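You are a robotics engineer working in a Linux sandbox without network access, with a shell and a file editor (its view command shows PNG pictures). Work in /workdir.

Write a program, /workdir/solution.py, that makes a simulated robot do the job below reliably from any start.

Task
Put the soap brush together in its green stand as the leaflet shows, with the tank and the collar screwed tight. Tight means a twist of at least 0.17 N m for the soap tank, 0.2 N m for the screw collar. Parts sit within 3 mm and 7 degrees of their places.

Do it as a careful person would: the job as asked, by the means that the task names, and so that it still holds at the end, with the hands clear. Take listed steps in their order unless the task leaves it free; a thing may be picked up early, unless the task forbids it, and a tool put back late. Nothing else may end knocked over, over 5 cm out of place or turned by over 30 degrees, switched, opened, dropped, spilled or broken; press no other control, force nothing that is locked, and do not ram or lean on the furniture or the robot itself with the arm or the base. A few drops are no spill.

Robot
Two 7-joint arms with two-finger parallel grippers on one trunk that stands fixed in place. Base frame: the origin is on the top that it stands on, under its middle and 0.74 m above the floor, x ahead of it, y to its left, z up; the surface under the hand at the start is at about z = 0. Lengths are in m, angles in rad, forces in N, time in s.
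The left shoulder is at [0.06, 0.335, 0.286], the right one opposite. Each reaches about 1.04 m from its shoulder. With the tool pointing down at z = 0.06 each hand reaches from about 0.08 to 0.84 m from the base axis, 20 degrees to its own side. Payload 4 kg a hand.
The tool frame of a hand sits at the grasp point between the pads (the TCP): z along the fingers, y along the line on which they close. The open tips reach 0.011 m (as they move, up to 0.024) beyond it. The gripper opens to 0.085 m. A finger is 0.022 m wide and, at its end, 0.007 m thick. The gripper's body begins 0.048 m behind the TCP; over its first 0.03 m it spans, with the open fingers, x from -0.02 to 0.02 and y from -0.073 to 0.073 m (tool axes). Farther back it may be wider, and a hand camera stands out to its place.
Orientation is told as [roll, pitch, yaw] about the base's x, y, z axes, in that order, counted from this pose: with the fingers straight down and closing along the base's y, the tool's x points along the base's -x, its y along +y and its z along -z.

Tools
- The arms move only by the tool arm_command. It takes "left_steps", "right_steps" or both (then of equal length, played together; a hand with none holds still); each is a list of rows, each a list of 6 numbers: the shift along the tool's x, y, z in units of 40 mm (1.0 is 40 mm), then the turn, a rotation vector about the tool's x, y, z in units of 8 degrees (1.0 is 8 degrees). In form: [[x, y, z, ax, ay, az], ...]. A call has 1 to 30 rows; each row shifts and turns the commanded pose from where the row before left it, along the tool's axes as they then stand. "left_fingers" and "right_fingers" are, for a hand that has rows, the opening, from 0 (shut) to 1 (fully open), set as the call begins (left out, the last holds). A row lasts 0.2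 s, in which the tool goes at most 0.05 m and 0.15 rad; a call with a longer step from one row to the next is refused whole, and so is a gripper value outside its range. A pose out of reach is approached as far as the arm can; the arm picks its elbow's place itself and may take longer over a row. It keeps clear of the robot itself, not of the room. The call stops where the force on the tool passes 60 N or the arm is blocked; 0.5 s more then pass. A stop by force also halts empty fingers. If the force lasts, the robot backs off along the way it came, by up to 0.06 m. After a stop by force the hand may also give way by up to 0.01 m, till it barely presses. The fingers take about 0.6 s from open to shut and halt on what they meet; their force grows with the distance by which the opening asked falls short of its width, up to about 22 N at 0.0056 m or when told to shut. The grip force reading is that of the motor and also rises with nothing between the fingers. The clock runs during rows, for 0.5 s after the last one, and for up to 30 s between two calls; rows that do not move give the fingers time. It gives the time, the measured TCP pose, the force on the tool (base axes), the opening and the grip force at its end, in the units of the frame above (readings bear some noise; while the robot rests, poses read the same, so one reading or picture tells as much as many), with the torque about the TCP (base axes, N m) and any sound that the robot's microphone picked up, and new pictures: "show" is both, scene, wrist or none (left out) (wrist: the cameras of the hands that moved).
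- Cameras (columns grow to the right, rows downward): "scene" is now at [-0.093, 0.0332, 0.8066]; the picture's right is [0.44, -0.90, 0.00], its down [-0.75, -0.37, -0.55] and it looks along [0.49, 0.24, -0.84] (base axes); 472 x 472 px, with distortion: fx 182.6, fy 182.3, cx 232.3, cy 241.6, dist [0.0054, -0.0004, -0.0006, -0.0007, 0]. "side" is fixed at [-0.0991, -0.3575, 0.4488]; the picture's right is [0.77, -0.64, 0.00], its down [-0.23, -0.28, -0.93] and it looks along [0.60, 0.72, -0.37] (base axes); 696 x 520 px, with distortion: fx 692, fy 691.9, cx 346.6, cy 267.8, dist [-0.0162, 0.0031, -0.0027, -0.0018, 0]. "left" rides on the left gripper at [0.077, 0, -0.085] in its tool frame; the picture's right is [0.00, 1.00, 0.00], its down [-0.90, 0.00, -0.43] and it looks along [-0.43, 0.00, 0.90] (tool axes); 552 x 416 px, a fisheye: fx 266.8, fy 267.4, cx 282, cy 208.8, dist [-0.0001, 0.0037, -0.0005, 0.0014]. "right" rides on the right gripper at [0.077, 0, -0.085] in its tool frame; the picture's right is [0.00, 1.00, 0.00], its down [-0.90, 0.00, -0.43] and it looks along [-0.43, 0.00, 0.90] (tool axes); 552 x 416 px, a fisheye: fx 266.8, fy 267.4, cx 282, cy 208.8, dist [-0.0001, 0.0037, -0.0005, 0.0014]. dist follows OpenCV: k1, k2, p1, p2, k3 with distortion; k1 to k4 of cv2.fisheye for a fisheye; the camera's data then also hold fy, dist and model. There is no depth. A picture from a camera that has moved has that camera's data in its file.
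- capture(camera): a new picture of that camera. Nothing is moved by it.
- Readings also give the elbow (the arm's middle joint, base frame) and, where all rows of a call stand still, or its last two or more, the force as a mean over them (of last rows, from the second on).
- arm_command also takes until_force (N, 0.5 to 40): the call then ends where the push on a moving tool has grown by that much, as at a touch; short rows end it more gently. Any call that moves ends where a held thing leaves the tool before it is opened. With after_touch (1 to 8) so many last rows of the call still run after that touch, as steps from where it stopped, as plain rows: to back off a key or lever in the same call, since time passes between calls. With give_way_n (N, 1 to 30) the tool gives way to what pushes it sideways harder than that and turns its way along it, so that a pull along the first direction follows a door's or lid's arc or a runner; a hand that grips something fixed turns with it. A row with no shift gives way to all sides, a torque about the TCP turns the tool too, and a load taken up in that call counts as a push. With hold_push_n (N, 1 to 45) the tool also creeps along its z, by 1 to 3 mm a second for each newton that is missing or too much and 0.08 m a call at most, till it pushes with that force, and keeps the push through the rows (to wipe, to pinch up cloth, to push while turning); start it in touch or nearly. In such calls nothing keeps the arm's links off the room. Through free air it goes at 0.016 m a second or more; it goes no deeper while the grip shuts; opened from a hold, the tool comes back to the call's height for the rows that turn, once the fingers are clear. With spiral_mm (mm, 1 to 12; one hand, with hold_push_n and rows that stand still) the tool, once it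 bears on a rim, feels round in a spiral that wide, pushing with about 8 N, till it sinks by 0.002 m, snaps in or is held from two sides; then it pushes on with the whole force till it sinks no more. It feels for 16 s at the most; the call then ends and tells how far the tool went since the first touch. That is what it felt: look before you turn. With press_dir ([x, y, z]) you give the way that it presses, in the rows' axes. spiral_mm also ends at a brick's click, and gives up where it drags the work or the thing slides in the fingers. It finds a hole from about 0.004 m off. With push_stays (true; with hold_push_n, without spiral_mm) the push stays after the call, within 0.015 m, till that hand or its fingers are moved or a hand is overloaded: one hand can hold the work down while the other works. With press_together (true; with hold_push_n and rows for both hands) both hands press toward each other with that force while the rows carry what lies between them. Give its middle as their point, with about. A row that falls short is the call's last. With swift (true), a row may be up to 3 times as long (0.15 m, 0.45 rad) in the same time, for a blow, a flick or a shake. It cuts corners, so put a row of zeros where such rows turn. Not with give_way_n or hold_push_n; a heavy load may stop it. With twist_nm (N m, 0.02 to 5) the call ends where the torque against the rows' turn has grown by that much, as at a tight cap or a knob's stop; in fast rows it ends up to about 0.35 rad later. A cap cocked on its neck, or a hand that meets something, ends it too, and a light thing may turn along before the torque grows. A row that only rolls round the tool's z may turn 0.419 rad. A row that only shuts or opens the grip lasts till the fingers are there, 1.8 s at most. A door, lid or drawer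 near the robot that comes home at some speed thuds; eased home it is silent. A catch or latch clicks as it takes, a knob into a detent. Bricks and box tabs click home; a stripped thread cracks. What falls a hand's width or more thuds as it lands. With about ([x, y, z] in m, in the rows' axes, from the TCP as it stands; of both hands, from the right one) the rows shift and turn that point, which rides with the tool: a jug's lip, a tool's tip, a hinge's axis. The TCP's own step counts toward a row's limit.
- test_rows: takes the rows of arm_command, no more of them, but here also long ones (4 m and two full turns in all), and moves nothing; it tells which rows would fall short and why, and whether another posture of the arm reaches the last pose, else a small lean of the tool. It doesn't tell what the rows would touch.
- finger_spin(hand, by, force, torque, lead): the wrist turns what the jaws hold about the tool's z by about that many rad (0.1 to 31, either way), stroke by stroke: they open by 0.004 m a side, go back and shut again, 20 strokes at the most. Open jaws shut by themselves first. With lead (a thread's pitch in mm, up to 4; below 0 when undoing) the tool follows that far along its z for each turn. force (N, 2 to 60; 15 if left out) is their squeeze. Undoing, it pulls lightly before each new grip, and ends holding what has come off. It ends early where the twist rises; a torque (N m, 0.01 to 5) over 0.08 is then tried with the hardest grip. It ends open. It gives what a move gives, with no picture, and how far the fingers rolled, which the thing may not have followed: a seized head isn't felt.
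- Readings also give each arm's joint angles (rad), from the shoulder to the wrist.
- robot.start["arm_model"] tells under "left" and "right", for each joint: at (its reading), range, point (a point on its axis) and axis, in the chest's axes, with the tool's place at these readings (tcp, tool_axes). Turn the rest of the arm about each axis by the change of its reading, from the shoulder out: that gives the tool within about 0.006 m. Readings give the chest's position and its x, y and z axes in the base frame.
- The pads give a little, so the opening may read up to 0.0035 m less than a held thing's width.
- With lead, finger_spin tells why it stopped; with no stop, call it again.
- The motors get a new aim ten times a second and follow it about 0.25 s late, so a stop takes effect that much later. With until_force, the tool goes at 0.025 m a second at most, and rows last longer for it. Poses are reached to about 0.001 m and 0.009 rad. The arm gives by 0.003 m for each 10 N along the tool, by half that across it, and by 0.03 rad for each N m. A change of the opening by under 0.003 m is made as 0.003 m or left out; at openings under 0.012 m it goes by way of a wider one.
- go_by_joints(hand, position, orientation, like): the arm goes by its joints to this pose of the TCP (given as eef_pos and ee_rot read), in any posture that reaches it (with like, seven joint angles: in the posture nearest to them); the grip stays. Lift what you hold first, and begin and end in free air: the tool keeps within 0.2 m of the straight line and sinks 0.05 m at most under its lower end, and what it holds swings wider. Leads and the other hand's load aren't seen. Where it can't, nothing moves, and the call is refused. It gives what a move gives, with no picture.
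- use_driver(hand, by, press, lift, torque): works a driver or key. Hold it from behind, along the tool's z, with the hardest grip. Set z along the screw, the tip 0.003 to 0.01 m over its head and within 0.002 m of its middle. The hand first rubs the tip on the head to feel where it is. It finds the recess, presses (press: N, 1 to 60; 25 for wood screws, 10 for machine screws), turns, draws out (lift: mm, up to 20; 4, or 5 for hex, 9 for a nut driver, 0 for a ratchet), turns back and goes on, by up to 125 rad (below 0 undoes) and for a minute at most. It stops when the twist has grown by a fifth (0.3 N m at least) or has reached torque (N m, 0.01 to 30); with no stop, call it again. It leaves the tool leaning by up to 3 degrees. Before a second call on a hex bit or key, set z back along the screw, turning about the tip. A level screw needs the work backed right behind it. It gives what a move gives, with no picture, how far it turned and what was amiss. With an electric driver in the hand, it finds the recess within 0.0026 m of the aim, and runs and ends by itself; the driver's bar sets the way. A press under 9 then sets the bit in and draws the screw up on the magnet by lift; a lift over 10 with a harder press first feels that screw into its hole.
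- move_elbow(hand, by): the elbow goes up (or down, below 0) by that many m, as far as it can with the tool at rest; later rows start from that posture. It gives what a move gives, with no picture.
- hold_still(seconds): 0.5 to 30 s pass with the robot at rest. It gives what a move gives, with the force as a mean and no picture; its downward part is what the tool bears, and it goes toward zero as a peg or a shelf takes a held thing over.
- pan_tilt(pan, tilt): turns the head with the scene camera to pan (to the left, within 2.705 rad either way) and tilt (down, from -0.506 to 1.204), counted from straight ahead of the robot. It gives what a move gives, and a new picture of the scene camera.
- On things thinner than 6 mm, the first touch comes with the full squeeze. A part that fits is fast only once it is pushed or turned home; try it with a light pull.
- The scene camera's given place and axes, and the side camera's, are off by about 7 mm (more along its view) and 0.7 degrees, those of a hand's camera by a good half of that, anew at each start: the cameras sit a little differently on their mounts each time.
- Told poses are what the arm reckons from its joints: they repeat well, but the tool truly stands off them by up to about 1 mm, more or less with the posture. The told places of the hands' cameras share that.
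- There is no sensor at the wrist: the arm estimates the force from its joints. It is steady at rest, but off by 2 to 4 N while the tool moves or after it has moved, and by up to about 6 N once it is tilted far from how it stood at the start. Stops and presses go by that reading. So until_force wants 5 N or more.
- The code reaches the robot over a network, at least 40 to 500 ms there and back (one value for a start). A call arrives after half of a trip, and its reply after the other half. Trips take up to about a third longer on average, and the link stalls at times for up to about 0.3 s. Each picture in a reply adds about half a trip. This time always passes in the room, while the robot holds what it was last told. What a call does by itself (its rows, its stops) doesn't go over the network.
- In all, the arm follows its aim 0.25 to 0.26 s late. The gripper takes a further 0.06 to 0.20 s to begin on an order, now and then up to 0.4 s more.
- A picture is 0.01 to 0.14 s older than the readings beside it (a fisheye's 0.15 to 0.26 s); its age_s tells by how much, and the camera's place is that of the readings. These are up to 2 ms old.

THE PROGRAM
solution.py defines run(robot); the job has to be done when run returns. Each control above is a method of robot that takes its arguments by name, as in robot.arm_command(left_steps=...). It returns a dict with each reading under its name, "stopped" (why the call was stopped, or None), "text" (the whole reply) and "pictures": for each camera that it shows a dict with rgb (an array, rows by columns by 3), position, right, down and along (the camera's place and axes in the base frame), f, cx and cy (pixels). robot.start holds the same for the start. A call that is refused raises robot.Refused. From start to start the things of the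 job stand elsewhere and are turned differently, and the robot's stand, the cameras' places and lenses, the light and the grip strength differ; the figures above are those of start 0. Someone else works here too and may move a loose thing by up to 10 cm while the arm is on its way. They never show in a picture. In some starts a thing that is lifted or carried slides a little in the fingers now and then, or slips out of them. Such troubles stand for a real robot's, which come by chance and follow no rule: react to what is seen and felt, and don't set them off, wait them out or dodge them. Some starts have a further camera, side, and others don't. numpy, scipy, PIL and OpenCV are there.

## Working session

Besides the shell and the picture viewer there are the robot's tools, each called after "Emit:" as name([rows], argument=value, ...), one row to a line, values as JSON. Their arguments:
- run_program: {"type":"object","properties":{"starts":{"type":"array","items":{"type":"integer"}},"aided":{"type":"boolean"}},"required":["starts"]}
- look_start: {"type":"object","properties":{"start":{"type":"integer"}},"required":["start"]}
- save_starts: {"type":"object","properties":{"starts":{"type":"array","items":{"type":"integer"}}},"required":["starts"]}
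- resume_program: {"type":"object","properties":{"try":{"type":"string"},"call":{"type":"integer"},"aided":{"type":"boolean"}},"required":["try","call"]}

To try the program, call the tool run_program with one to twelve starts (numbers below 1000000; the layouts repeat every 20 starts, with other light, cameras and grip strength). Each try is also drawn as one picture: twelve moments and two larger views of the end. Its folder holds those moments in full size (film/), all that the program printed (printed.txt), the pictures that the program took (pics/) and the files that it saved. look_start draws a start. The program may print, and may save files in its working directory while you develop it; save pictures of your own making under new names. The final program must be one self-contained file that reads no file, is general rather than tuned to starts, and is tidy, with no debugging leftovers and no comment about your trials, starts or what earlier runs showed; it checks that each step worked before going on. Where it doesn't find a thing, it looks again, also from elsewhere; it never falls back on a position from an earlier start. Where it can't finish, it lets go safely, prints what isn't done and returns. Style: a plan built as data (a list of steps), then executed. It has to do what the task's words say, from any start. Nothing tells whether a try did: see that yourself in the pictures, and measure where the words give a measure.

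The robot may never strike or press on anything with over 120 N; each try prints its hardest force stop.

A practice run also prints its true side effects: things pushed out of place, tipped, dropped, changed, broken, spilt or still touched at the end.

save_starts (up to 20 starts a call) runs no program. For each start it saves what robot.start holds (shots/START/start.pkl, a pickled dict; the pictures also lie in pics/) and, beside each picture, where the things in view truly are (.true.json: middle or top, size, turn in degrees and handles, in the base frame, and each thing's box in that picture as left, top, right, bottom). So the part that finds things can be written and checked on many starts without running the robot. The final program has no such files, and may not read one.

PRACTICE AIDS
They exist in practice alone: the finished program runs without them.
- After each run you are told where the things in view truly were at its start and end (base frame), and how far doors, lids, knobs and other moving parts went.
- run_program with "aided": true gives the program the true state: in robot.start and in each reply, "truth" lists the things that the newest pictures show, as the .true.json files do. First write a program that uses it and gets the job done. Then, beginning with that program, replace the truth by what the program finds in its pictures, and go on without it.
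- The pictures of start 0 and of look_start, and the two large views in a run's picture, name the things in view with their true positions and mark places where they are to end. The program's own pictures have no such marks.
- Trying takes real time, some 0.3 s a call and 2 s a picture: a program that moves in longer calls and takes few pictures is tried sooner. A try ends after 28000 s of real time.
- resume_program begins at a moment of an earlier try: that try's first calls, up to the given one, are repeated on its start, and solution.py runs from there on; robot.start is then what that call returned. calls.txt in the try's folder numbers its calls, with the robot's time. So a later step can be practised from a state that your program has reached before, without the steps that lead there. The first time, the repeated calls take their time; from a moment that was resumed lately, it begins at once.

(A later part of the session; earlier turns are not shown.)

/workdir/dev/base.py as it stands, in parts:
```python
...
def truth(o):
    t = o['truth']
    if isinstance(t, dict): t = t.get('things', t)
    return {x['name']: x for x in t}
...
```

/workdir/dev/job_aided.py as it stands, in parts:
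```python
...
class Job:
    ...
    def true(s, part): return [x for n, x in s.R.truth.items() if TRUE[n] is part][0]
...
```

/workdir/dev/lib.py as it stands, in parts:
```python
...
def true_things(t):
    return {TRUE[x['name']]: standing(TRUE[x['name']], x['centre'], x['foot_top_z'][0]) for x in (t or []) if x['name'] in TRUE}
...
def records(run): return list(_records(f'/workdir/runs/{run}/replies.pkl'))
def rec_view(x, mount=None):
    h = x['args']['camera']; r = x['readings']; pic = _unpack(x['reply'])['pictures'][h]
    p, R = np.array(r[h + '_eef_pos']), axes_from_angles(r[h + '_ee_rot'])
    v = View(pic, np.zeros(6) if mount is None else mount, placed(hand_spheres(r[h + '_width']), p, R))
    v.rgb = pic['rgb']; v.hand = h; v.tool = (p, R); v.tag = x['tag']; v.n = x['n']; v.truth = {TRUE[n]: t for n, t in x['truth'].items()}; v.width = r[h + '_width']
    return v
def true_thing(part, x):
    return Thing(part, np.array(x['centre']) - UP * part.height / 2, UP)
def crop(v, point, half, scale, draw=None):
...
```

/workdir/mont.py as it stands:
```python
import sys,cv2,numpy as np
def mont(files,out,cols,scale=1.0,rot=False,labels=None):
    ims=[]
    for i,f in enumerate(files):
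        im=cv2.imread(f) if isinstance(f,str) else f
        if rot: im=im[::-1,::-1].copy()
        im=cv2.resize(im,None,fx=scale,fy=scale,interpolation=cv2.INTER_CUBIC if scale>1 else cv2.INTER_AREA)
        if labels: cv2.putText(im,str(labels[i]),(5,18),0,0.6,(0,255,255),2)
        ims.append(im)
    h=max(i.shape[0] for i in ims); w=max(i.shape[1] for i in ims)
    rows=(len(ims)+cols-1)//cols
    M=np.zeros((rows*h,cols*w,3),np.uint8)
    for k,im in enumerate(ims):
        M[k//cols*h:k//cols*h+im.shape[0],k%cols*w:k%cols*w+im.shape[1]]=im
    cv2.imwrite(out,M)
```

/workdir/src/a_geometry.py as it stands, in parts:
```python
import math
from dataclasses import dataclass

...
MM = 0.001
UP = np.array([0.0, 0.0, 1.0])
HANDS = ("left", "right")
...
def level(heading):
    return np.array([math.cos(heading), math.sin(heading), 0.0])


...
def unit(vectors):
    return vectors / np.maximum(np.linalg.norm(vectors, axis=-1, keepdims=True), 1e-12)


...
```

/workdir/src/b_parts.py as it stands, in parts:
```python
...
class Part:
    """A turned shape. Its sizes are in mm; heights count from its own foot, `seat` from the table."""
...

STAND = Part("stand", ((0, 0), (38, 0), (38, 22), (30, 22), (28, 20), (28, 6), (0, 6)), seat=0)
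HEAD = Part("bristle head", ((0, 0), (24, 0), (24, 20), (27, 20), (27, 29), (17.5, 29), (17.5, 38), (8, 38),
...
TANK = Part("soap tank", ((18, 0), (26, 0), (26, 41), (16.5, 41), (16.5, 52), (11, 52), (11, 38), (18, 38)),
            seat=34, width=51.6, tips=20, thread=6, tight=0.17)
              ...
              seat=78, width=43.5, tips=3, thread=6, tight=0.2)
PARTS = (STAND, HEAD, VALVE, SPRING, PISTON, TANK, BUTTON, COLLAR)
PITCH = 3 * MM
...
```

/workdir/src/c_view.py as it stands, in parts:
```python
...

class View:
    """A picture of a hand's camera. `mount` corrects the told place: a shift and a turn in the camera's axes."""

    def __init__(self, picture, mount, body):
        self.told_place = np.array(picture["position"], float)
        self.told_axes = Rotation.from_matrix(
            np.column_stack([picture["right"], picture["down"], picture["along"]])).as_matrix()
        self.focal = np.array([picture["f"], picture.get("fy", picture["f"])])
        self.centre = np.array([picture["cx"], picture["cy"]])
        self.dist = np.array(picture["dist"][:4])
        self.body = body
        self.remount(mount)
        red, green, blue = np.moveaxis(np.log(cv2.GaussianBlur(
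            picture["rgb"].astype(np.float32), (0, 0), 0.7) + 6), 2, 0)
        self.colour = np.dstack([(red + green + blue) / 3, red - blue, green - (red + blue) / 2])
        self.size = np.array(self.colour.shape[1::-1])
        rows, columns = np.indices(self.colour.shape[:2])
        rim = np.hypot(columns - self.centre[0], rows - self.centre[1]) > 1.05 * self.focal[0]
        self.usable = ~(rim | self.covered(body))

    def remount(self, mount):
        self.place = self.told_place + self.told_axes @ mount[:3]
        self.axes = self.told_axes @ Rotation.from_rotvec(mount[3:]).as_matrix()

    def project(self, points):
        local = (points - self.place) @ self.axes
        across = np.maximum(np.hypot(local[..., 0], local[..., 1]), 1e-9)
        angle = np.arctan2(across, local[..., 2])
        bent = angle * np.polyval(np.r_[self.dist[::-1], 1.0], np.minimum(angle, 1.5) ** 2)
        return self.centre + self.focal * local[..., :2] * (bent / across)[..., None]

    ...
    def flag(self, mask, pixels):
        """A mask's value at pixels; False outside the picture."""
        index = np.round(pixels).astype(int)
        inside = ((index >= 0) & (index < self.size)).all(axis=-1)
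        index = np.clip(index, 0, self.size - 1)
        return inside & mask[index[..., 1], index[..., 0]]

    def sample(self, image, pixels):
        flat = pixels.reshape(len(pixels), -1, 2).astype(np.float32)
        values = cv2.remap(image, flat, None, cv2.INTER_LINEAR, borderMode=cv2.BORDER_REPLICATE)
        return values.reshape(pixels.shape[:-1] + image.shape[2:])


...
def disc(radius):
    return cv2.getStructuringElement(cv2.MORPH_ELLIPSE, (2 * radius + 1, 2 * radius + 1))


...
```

View /workdir/m.png

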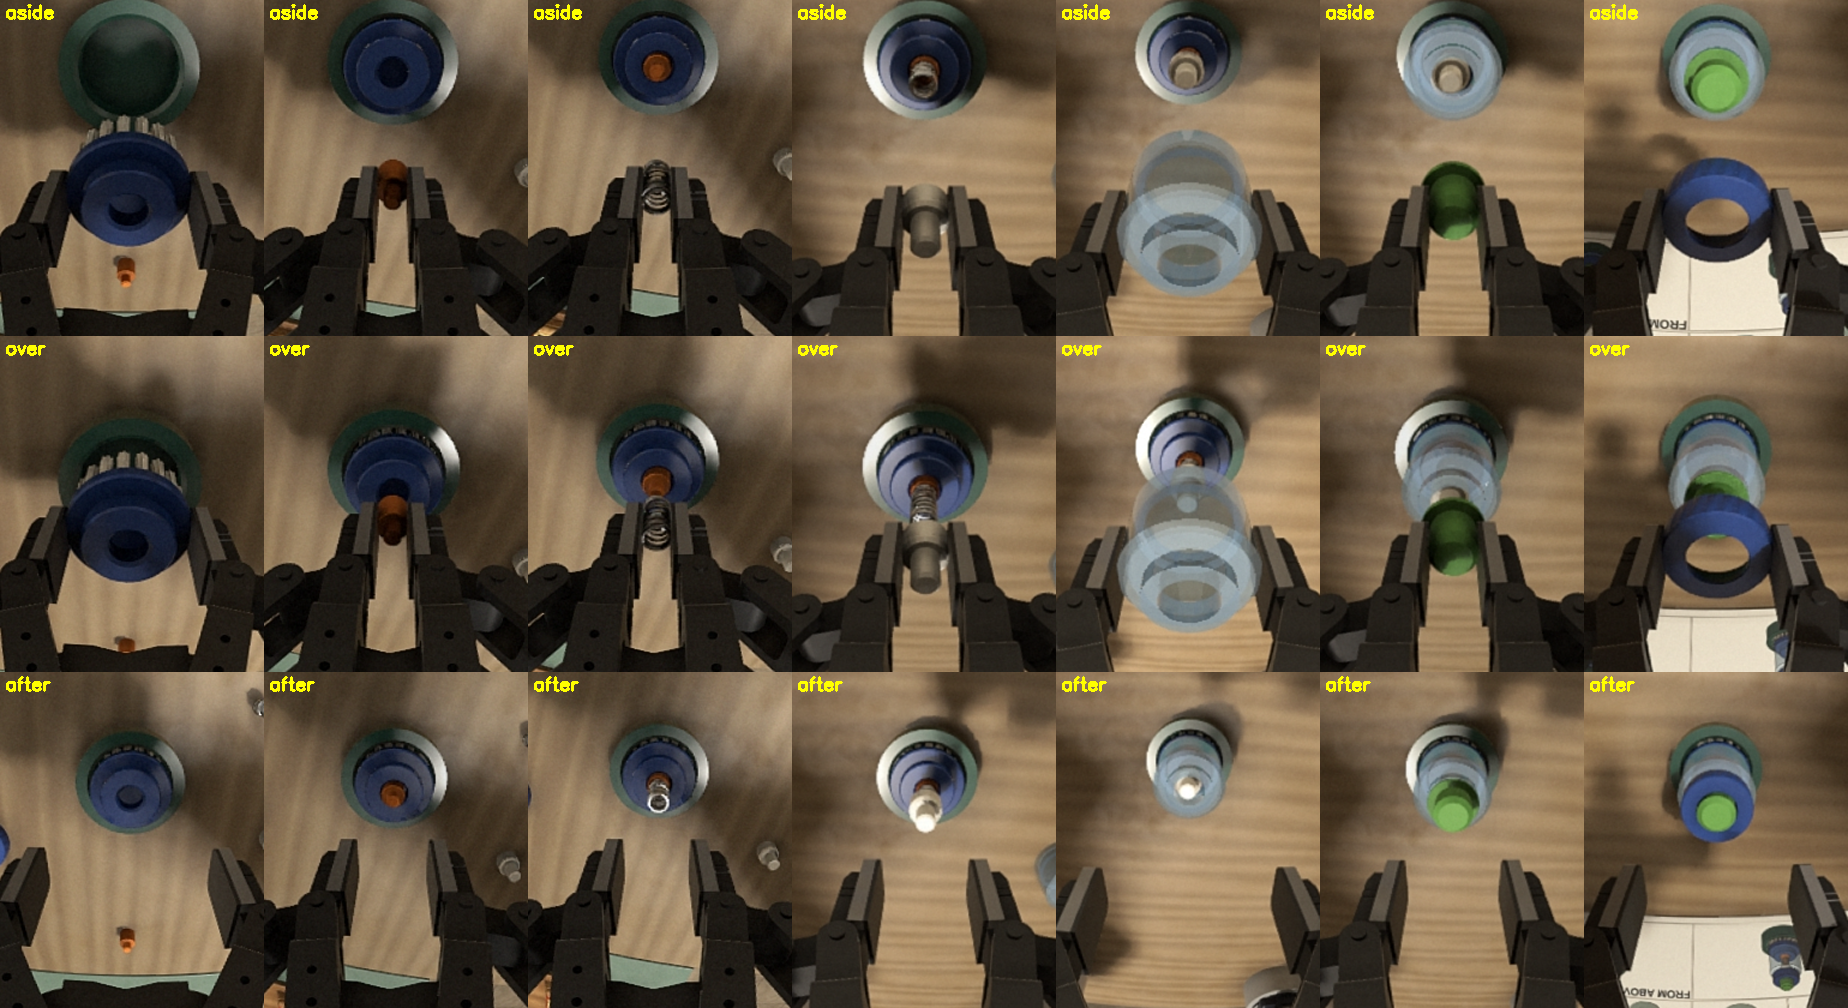

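```bash
cd /workdir && python3 - <<'E'
import re
s=open('src/c_view.py').read()
s=s.replace('''        self.size = np.array(self.colour.shape[1::-1])
''','''        self.slopes = slope_tensor(picture["rgb"])
        self.size = np.array(self.colour.shape[1::-1])
''')
s=s.replace('''class View:
''','''def slope_tensor(rgb):
    """xx, xy and yy of the colour gradient, in units of the picture's grain."""
    mix = np.array([[0.58, 0.58, 0.58], [1.4, 0, -1.4], [-0.8, 1.6, -0.8]], np.float32)
    image = cv2.GaussianBlur(rgb.astype(np.float32) @ mix.T, (0, 0), 0.8)
    dx, dy = cv2.Scharr(image, -1, 1, 0) / 32, cv2.Scharr(image, -1, 0, 1) / 32
    tensor = np.dstack([(dx * dx).sum(axis=2), (dx * dy).sum(axis=2), (dy * dy).sum(axis=2)])
    return tensor / max(np.median(tensor[..., 0] + tensor[..., 2]), 1.0)


class View:
''')
open('src/c_view.py','w').write(s)
E
cat > src/d_edges.py <<'E'


# ---------------------------------------------------------------- fitting shapes to edges

@lru_cache(maxsize=None)
def section(part):
    """Which cells of a quarter-millimetre (radius, height) grid lie well inside the part."""
    corners = np.array(part.outline, float)
    corners[corners[:, 0] == 0, 0] = -1
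    inside = np.zeros((400, 400), np.uint8)
    cv2.fillPoly(inside, [np.round(corners[:, ::-1] * 4 + [8, 0]).astype(np.int32)], 1)
    return cv2.erode(inside, disc(1)) > 0


def hides(thing, points, eye):
    """Whether the thing stands between each point and the eye."""
    rays = points[:, None] + unit(eye - points)[:, None] * np.geomspace(0.0008, 0.1, 48)[:, None] - thing.foot
    height = rays @ thing.axis
    radius = np.sqrt(np.maximum((rays * rays).sum(axis=2) - height ** 2, 0))
    cells = np.clip(np.round([radius * 4000, height * 4000 + 8]), 0, 399).astype(int)
    return section(thing.part)[cells[0], cells[1]].any(axis=1)


def edge_marks(thing, view, spacing):
    """Points, `spacing` pixels apart, and directions along a part's rims and along its contours from this side."""
    eye = view.place - thing.foot
    lift = eye @ thing.axis
    aside = np.linalg.norm(eye - lift * thing.axis)
    toward = unit(eye - lift * thing.axis + 1e-9)
    across = np.cross(thing.axis, toward)
    step = spacing * np.linalg.norm(eye) / view.focal[0]
    corners = np.array(thing.part.outline) * MM
    marks = []      # angle, radius, height, and the direction's share round, outward and upward
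    for (r, z), (next_r, next_z) in zip(corners, np.roll(corners, -1, axis=0)):
        if r > 0:
            count = 2 * math.ceil(math.pi * r / step)
            marks += [(angle, r, z, 1, 0, 0) for angle in (np.arange(count) + 0.5) * 2 * math.pi / count]
        out, up = next_r - r, next_z - z
        if r > 0 and up > 0 and abs(up * r + out * (lift - z)) < up * aside:
            angle = math.acos((up * r + out * (lift - z)) / (up * aside))
            count = round(np.linalg.norm(np.cross(unit(eye), out * across + up * thing.axis)) / step)
            marks += [(side * angle, r + out * t, z + up * t, 0, out, up)
                      for t in (np.arange(count) + 0.5) / max(count, 1) for side in (-1, 1)]
    angle, r, z, round_, out, up = np.array(marks).T[..., None]
    radial = np.cos(angle) * toward + np.sin(angle) * across
    return (thing.foot + r * radial + z * thing.axis,
            unit(round_ * np.cross(thing.axis, radial) + out * radial + up * thing.axis))


class Sketch:
    """The edges that some things should show in a view; `around` are further things that may hide them."""

    def __init__(self, view, things, around=(), spacing=2.5, usable=None):
        self.view = view
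        points, directions = map(np.vstack, zip(*(edge_marks(thing, view, spacing) for thing in things)))
        for thing in (*things, *around):
            if thing.part is not TANK or len(things) == 1 and thing is things[0]:
                seen = ~hides(thing, points, view.place)
                points, directions = points[seen], directions[seen]
        pixels = view.project(points)
        keep = view.flag(view.usable if usable is None else usable, pixels)
        self.share = keep.mean() if len(keep) else 0.0
        self.points, self.pixels = points[keep], pixels[keep]
        along = unit(view.project(self.points + 0.1 * MM * directions[keep]) - self.pixels)
        self.normals = along[:, ::-1] * [1, -1]

    def slopes(self, pixels):
        """The squared slope across and along the edges when the marks stand at these pixels."""
        xx, xy, yy = np.moveaxis(self.view.sample(self.view.slopes, pixels), -1, 0)
        x, y = self.normals.T
        across = np.maximum(xx * x * x + 2 * xy * x * y + yy * y * y, 0)
        return across, xx + yy - across

    def agreement(self, pixels):
        """How well the picture's edges run like the sketch's: about 0 by chance, 1 at best."""
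        across, along = self.slopes(pixels)
        return ((across - along) / (across + along + 4)).mean(axis=-1)

    def strength(self, pixels):
        across, along = self.slopes(pixels)
        return np.log1p(across / (4 + along)).mean(axis=-1)

    def flow(self, shifts):
        """How the marks move in the picture for each of these small shifts of their points."""
        return np.array([self.view.project(self.points + shift) - self.pixels for shift in shifts])
E
sed -i 's/^from dataclasses import dataclass/from dataclasses import dataclass\nfrom functools import lru_cache/' src/a_geometry.py
cat > dev/p1.py <<'E'
exec(open('/workdir/dev/lib.py').read())
# mount from truth: best 2D offsets, then least squares
def best_offset(sk, reach, step=1.0):
    g=np.arange(-reach,reach+1e-6,step); G=np.dstack(np.meshgrid(g,g)).reshape(-1,2)
    o=G[np.argmax(sk.strength(sk.pixels+G[:,None]))]
    for st in (0.4,0.12):
        g=np.arange(-3,4)*st; G=o+np.dstack(np.meshgrid(g,g)).reshape(-1,2)
        o=G[np.argmax(sk.strength(sk.pixels+G[:,None]))]
    return o, sk.agreement((sk.pixels+o)[None])[0]
def run_views(run):
    V=[]
    for x in records(run):
        if x['name']=='capture' and x['tag'].split()[0] in ('survey','hover','close'):
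            v=rec_view(x); now={t['name'] for t in x['reply']['truth']}
            v.things=[true_thing(p,t) for p,t in v.truth.items() if t['name'] in now and t['foot_top_z'][0]<0.001 and t['tilt']==0]
            if x['tag']!='survey' and not x['tag'].endswith('head'): v.things=[t for t in v.things if t.part is not STAND]
            V.append(v)
    return V
def calibrate(V):
    out={}
    for hand in HANDS:
        m=np.zeros(6); W=[v for v in V if v.hand==hand]
        for reach in (8,2):
            obs=[]
            for v in W:
                v.remount(m)
                for t in v.things:
                    if np.linalg.norm(t.middle-v.place)>0.5: continue
                    sk=Sketch(v,[t])
                    if sk.share<0.9: continue
                    o,a=best_offset(sk,reach); c=sk.points.mean(0)
                    if a>0.25: obs.append((v,c,v.project(c)+o,t.part))
            def res(m):
                for v in W: v.remount(m)
                return np.concatenate([(v.project(c)-p)*np.linalg.norm(c-v.place)/0.267 for v,c,p,_ in obs])
            m=least_squares(res,m,loss='soft_l1',f_scale=0.7,x_scale=0.003).x; r=res(m)
        out[hand]=m; print(hand,len(obs),np.round(m*1000,1),'rms mm',np.median(np.abs(r)).round(2))
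    return out
if __name__=='__main__':
    M={}
    for s in (1,2,3,7):
        M[s]=calibrate(run_views(f'026_start{s}'))
    pickle.dump(M,open('/workdir/dev/mounts.pkl','wb'))
E
time python3 dev/p1.py
```

```text
left 32 [3.1 1.7 2.4 4.2 6.9 0.3] rms mm 0.37
right 23 [ 6.6 -3.8 -4.1  2.5 -1.6  4.2] rms mm 0.7
left 14 [  0.8  -0.5  -1.6   3.2  12.2 -15.5] rms mm 0.63
right 52 [-0.3 -2.2 -2.6 -2.6  2.7  0. ] rms mm 0.48
left 32 [ 2.7  4.7 -8.6 -6.6 -0.6 -6.1] rms mm 0.42
right 27 [-0.1 -1.4  1.1  2.9  0.2  0.3] rms mm 0.6
left 47 [ 4.  -2.9  5.8 -7.7  3.5 -2. ] rms mm 0.59
right 23 [ 0.3 -0.1  9.6 -8.4  2.9 -2. ] rms mm 0.54
real	0m4.927s
user	0m4.719s
sys	0m0.332s
```

```bash
cd /workdir && cat > dev/p2.py <<'E'
exec(open('/workdir/dev/p1.py').read().split("if __name__")[0])
M=pickle.load(open('/workdir/dev/mounts.pkl','rb'))
V=[]
for s in (1,2,3,7):
    for v in run_views(f'026_start{s}'): v.remount(M[s][v.hand]); V.append(v)
ims=[]
for part in PARTS:
    rs=np.arange(1,part.radius*1000+3,0.25); zs=np.arange(-2,part.height*1000+3,0.25)
    acc=np.zeros((2,len(zs),len(rs))); n=0
    for v in V:
        for t in v.things:
            if t.part is not part: continue
            d=np.linalg.norm(t.middle-v.place)
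            if d>(0.45 if part is STAND else 0.3): continue
            sk=Sketch(v,[t])
            if sk.share<0.8: continue
            o,a=best_offset(sk,2); n+=1
            h=math.atan2(*(v.place-t.foot)[1::-1])
            for k,angs in enumerate((np.linspace(-1.7,1.7,30),np.linspace(1.6,2*np.pi-1.6,30))):
                rad=np.array([level(h+a) for a in angs]); tan=np.cross(UP,rad)
                P=t.foot+rs[None,:,None,None]*MM*rad+zs[:,None,None,None]*MM*UP
                px=v.project(P); al=unit(v.project(P+1e-4*tan)-px); x,y=al[...,1],-al[...,0]
                xx,xy,yy=np.moveaxis(v.sample(v.slopes,px+o),-1,0)
                ac=np.maximum(xx*x*x+2*xy*x*y+yy*y*y,0); acc[k]+=np.log1p(ac/(4+xx+yy-ac)).mean(-1)/d
    out=[]
    for a in acc:
        sc=2 
        im=cv2.applyColorMap((a/acc.max()*255).astype(np.uint8),cv2.COLORMAP_TURBO); im=cv2.resize(im,None,fx=sc,fy=sc)
        pts=((np.array(part.outline)-[1,-2])*4*sc+sc/2-0.5).astype(np.int32); cv2.polylines(im,[pts],True,(255,255,255),1); out.append(im[::-1])
        pk=np.argwhere((a==ndimage.maximum_filter(a,7))&(a>0.45*acc.max())); print(part.name,n,[(float(rs[j]),float(zs[i]),round(a[i,j]/acc.max(),2)) for i,j in pk])
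    ims.append(np.hstack(out))
mont(ims,'/workdir/m.png',3)
E
python3 dev/p2.py | sed 's/np.float64//g'
```

```text
stand 18 [(37.75, 2.0, (0.68)), (29.75, 5.25, (0.55)), (29.25, 11.25, (0.57)), (29.5, 21.75, (0.72)), (37.5, 21.75, (0.98))]
stand 18 [(31.25, 1.75, (0.67)), (26.5, 7.5, (0.69)), (40.75, 7.5, (0.56)), (28.75, 18.25, (1.0)), (38.0, 22.0, (0.89))]
bristle head 8 [(27.25, 25.5, (0.75)), (27.0, 28.5, (0.77)), (19.25, 30.75, (0.48)), (18.0, 36.5, (0.73)), (9.25, 39.0, (0.65))]
bristle head 8 [(27.0, 27.75, (1.0)), (7.25, 30.25, (0.64)), (8.0, 37.5, (0.89)), (19.5, 38.25, (0.66))]
soap valve 10 [(7.25, 1.25, (0.83)), (7.5, 15.75, (0.77)), (3.75, 16.0, (0.53)), (3.25, 23.75, (0.72))]
soap valve 10 [(7.5, 16.5, (0.91)), (3.75, 24.5, (1.0))]
pump spring 11 [(7.0, 3.0, (0.52)), (6.25, 9.5, (0.68)), (6.5, 16.0, (0.62)), (6.75, 18.5, (0.63)), (6.75, 25.75, (0.77)), (5.0, 26.0, (0.91))]
pump spring 11 [(4.25, 20.25, (0.51)), (4.75, 26.25, (0.96)), (6.75, 26.25, (1.0))]
pump piston 22 [(9.75, 1.25, (0.55)), (10.0, 12.25, (0.93)), (5.25, 12.75, (0.49)), (8.0, 13.75, (0.54)), (5.25, 27.5, (0.8))]
pump piston 22 [(10.0, 12.25, (0.66)), (5.25, 28.0, (1.0))]
soap tank 23 [(26.0, -0.25, (0.57)), (21.25, 0.0, (0.5)), (23.75, 11.5, (0.6)), (24.25, 24.5, (0.47)), (26.0, 28.25, (0.46)), (11.75, 32.75, (0.46)), (23.25, 33.5, (0.51)), (22.25, 38.75, (0.62)), (26.0, 40.75, (0.92)), (10.75, 42.0, (0.54)), (16.75, 44.0, (0.67)), (10.5, 51.5, (0.93)), (16.5, 51.75, (0.53))]
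soap tank 23 [(19.0, 11.75, (0.46)), (12.0, 29.5, (0.53)), (25.75, 41.25, (1.0)), (10.5, 42.5, (0.62)), (22.75, 45.25, (0.85)), (17.0, 51.75, (0.7)), (10.25, 52.5, (0.98))]
pump button 12 [(16.25, 2.0, (0.96)), (11.25, 4.0, (0.61)), (11.25, 18.5, (0.82)), (8.25, 21.75, (0.66))]
pump button 12 [(16.5, 3.75, (0.55)), (11.5, 18.75, (1.0))]
screw collar 20 [(22.5, 1.5, (0.68)), (21.75, 13.25, (0.77)), (12.25, 13.75, (0.91))]
screw collar 20 [(21.75, 13.5, (0.96)), (12.25, 13.75, (1.0))]
```

View /workdir/m.png

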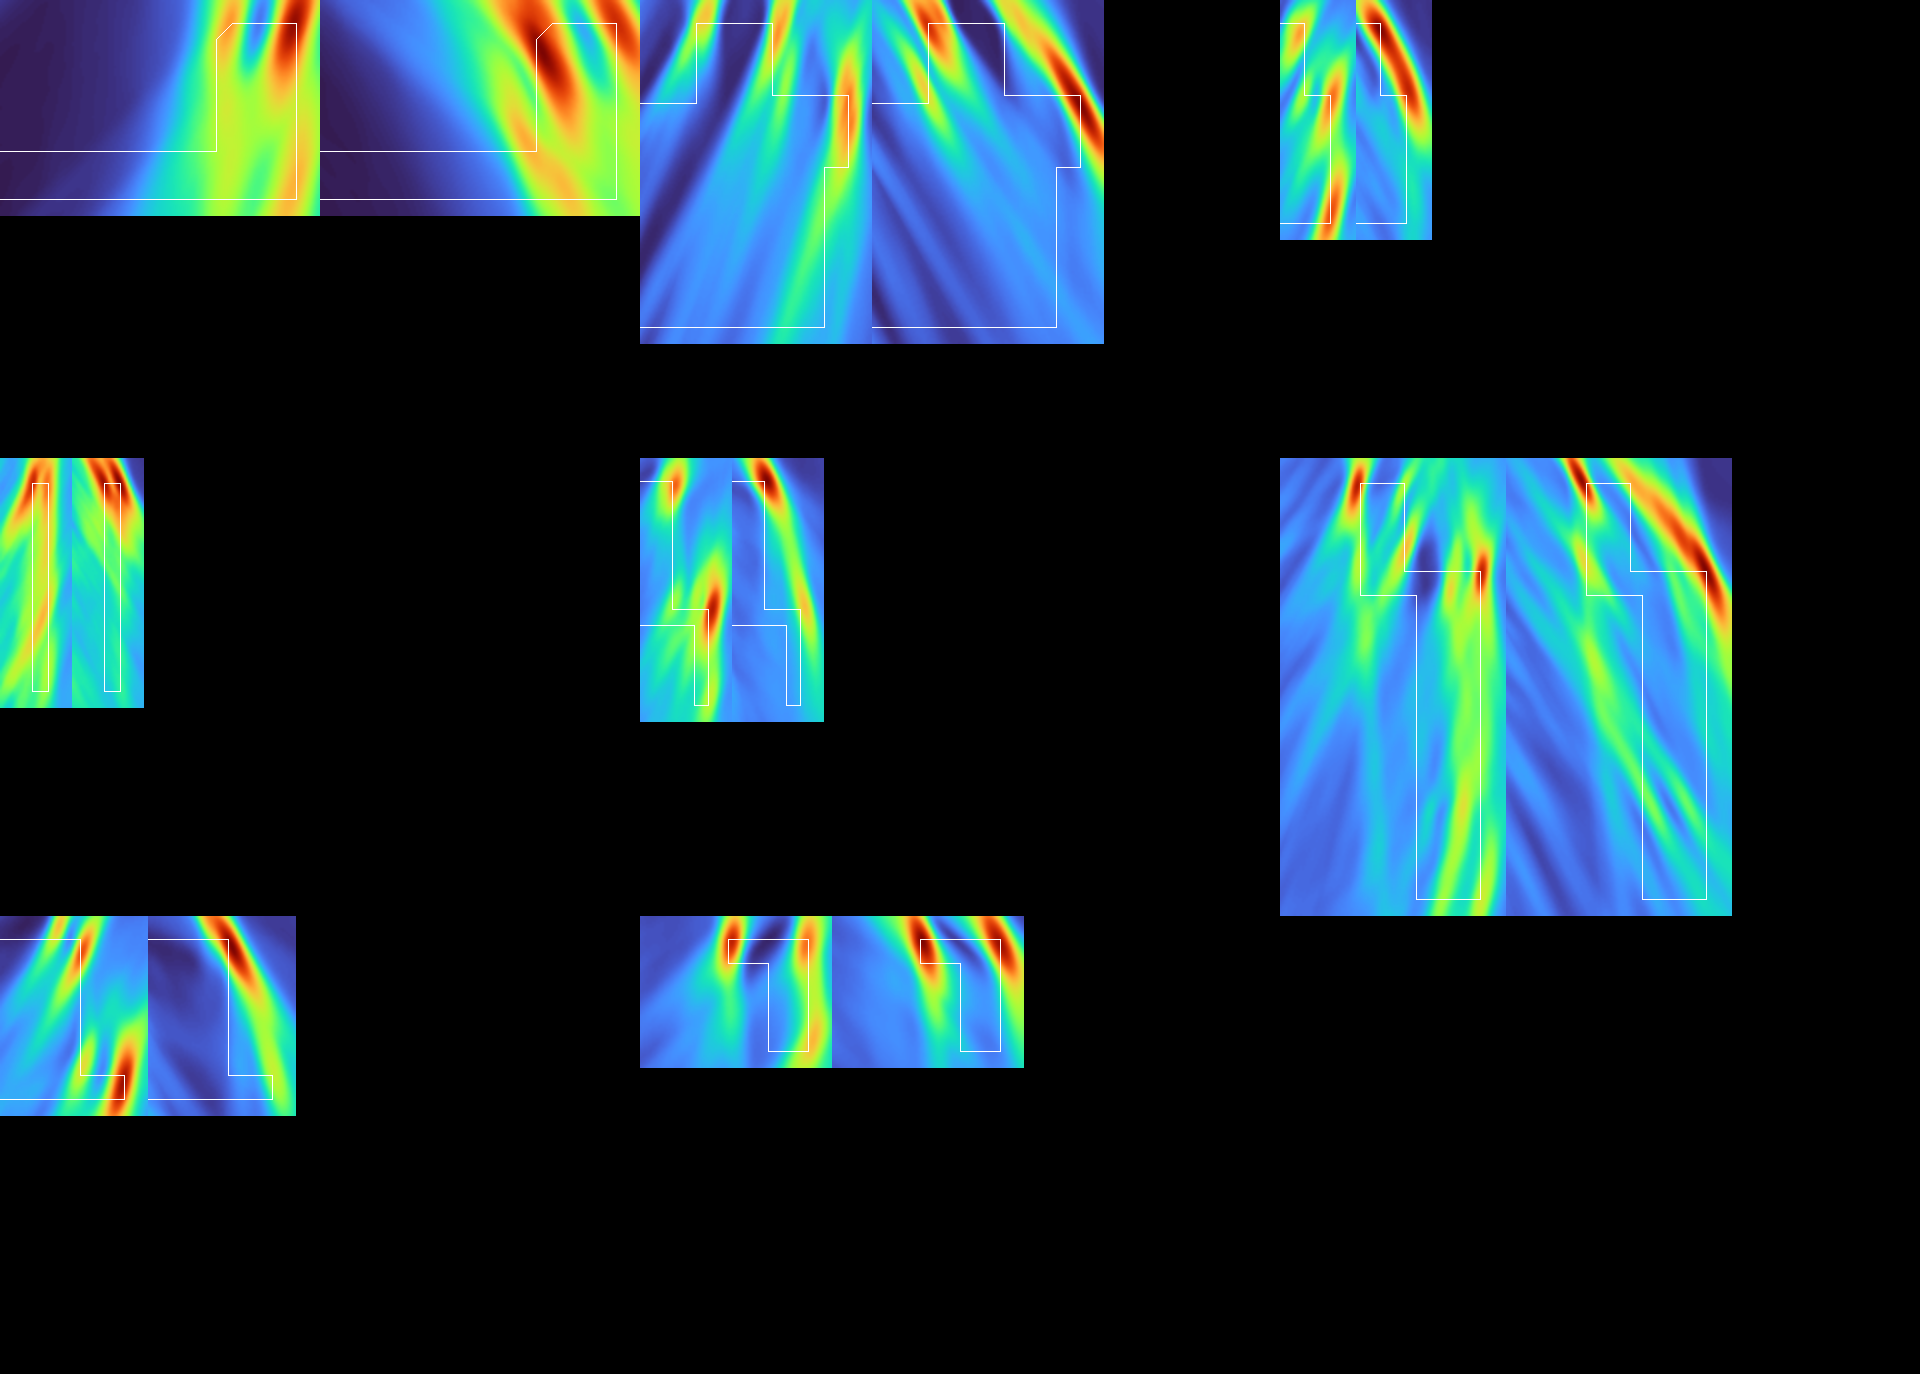

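```bash
cd /workdir && python3 - <<'E'
s=open('src/b_parts.py').read()
a=s.index('STAND = Part'); b=s.index('PARTS = (')
s=s[:a]+'''STAND = Part("stand", ((0, 0), (38, 0), (38, 22), (30, 22), (28, 18.5), (28, 6), (0, 6)), seat=0)
HEAD = Part("bristle head", ((0, 0), (23, 0), (23, 20), (27, 20), (27, 28), (19, 30), (18.5, 38), (8.5, 38),
                             (7.5, 28), (0, 28)), seat=6, width=53.4, tips=21)
VALVE = Part("soap valve", ((0, 0), (7.3, 0), (7.3, 16), (4, 16), (3.6, 25), (0, 25)), seat=34, width=13.9, tips=11)
SPRING = Part("pump spring", ((5, 0), (7, 0), (7, 26), (5, 26)), seat=50, width=12.9, tips=12)
PISTON = Part("pump piston", ((7.7, 0), (9.7, 0), (9.7, 12), (5.1, 12.5), (5.1, 28), (0, 28), (0, 10), (7.7, 10)),
              seat=66, width=19.1, tips=2)
TANK = Part("soap tank", ((21, 0), (26, 0), (26, 41), (16.7, 44), (16.7, 52), (10.5, 52), (10.5, 42), (21, 40)),
            seat=34, width=51.6, tips=20, thread=6, tight=0.17)
BUTTON = Part("pump button", ((0, 0), (16.4, 0), (16.4, 2), (11.2, 2), (11.2, 18), (8.5, 20), (0, 20)),
              seat=86, width=22, tips=7, soft=True)
COLLAR = Part("screw collar", ((17, 0), (22, 0), (22, 14), (12.2, 14), (12.2, 11), (17, 11)),
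              seat=78, width=43.5, tips=3, thread=6, tight=0.2)
'''+s[b:]
open('src/b_parts.py','w').write(s)
E
cat > dev/p3.py <<'E'
exec(open('/workdir/dev/p1.py').read().split("if __name__")[0])
import json
class Pin(View):
    def project(s,points):
        l=(points-s.place)@s.axes; x,y=l[...,0]/l[...,2],l[...,1]/l[...,2]; r=x*x+y*y; k1,k2,p1,p2=s.dist
        f=1+k1*r+k2*r*r
        return s.centre+s.focal*np.stack([x*f+2*p1*x*y+p2*(r+2*x*x),y*f+p1*(r+2*y*y)+2*p2*x*y],-1)
best={p:[] for p in PARTS}
for s in range(20):
    st=pickle.load(open(f'/workdir/shots/{s}/start.pkl','rb'))
    if 'side' not in st['pictures']: continue
    v=Pin(st['pictures']['side'],np.zeros(6),np.zeros((0,4))); v.rgb=st['pictures']['side']['rgb']
    tr=json.load(open(glob.glob(f'/workdir/shots/{s}/pics/*side*.true.json')[0]))
    tr=tr if isinstance(tr,list) else tr['things']
    for p,t in true_things(tr).items():
        sk=Sketch(v,[t],spacing=1.5)
        if sk.share<1: continue
        o,a=best_offset(sk,18); best[p].append((a/np.linalg.norm(t.middle-v.place),s,v,t,sk,o))
ims=[]
for p in PARTS:
    _,s,v,t,sk,o=max(best[p],key=lambda b:b[0]); h=int(max(p.radius,p.height/2)*1.5*690/np.linalg.norm(t.middle-v.place))
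    v.centre=v.centre+o
    ims+= [crop(v,t.middle,h,200/h),crop(v,t.middle,h,200/h,[(sk.pixels+o,(0,255,255))])]; v.centre=v.centre-o
mont(ims,'/workdir/m.png',4)
E
python3 dev/p3.py
```

```text
(no output)
```

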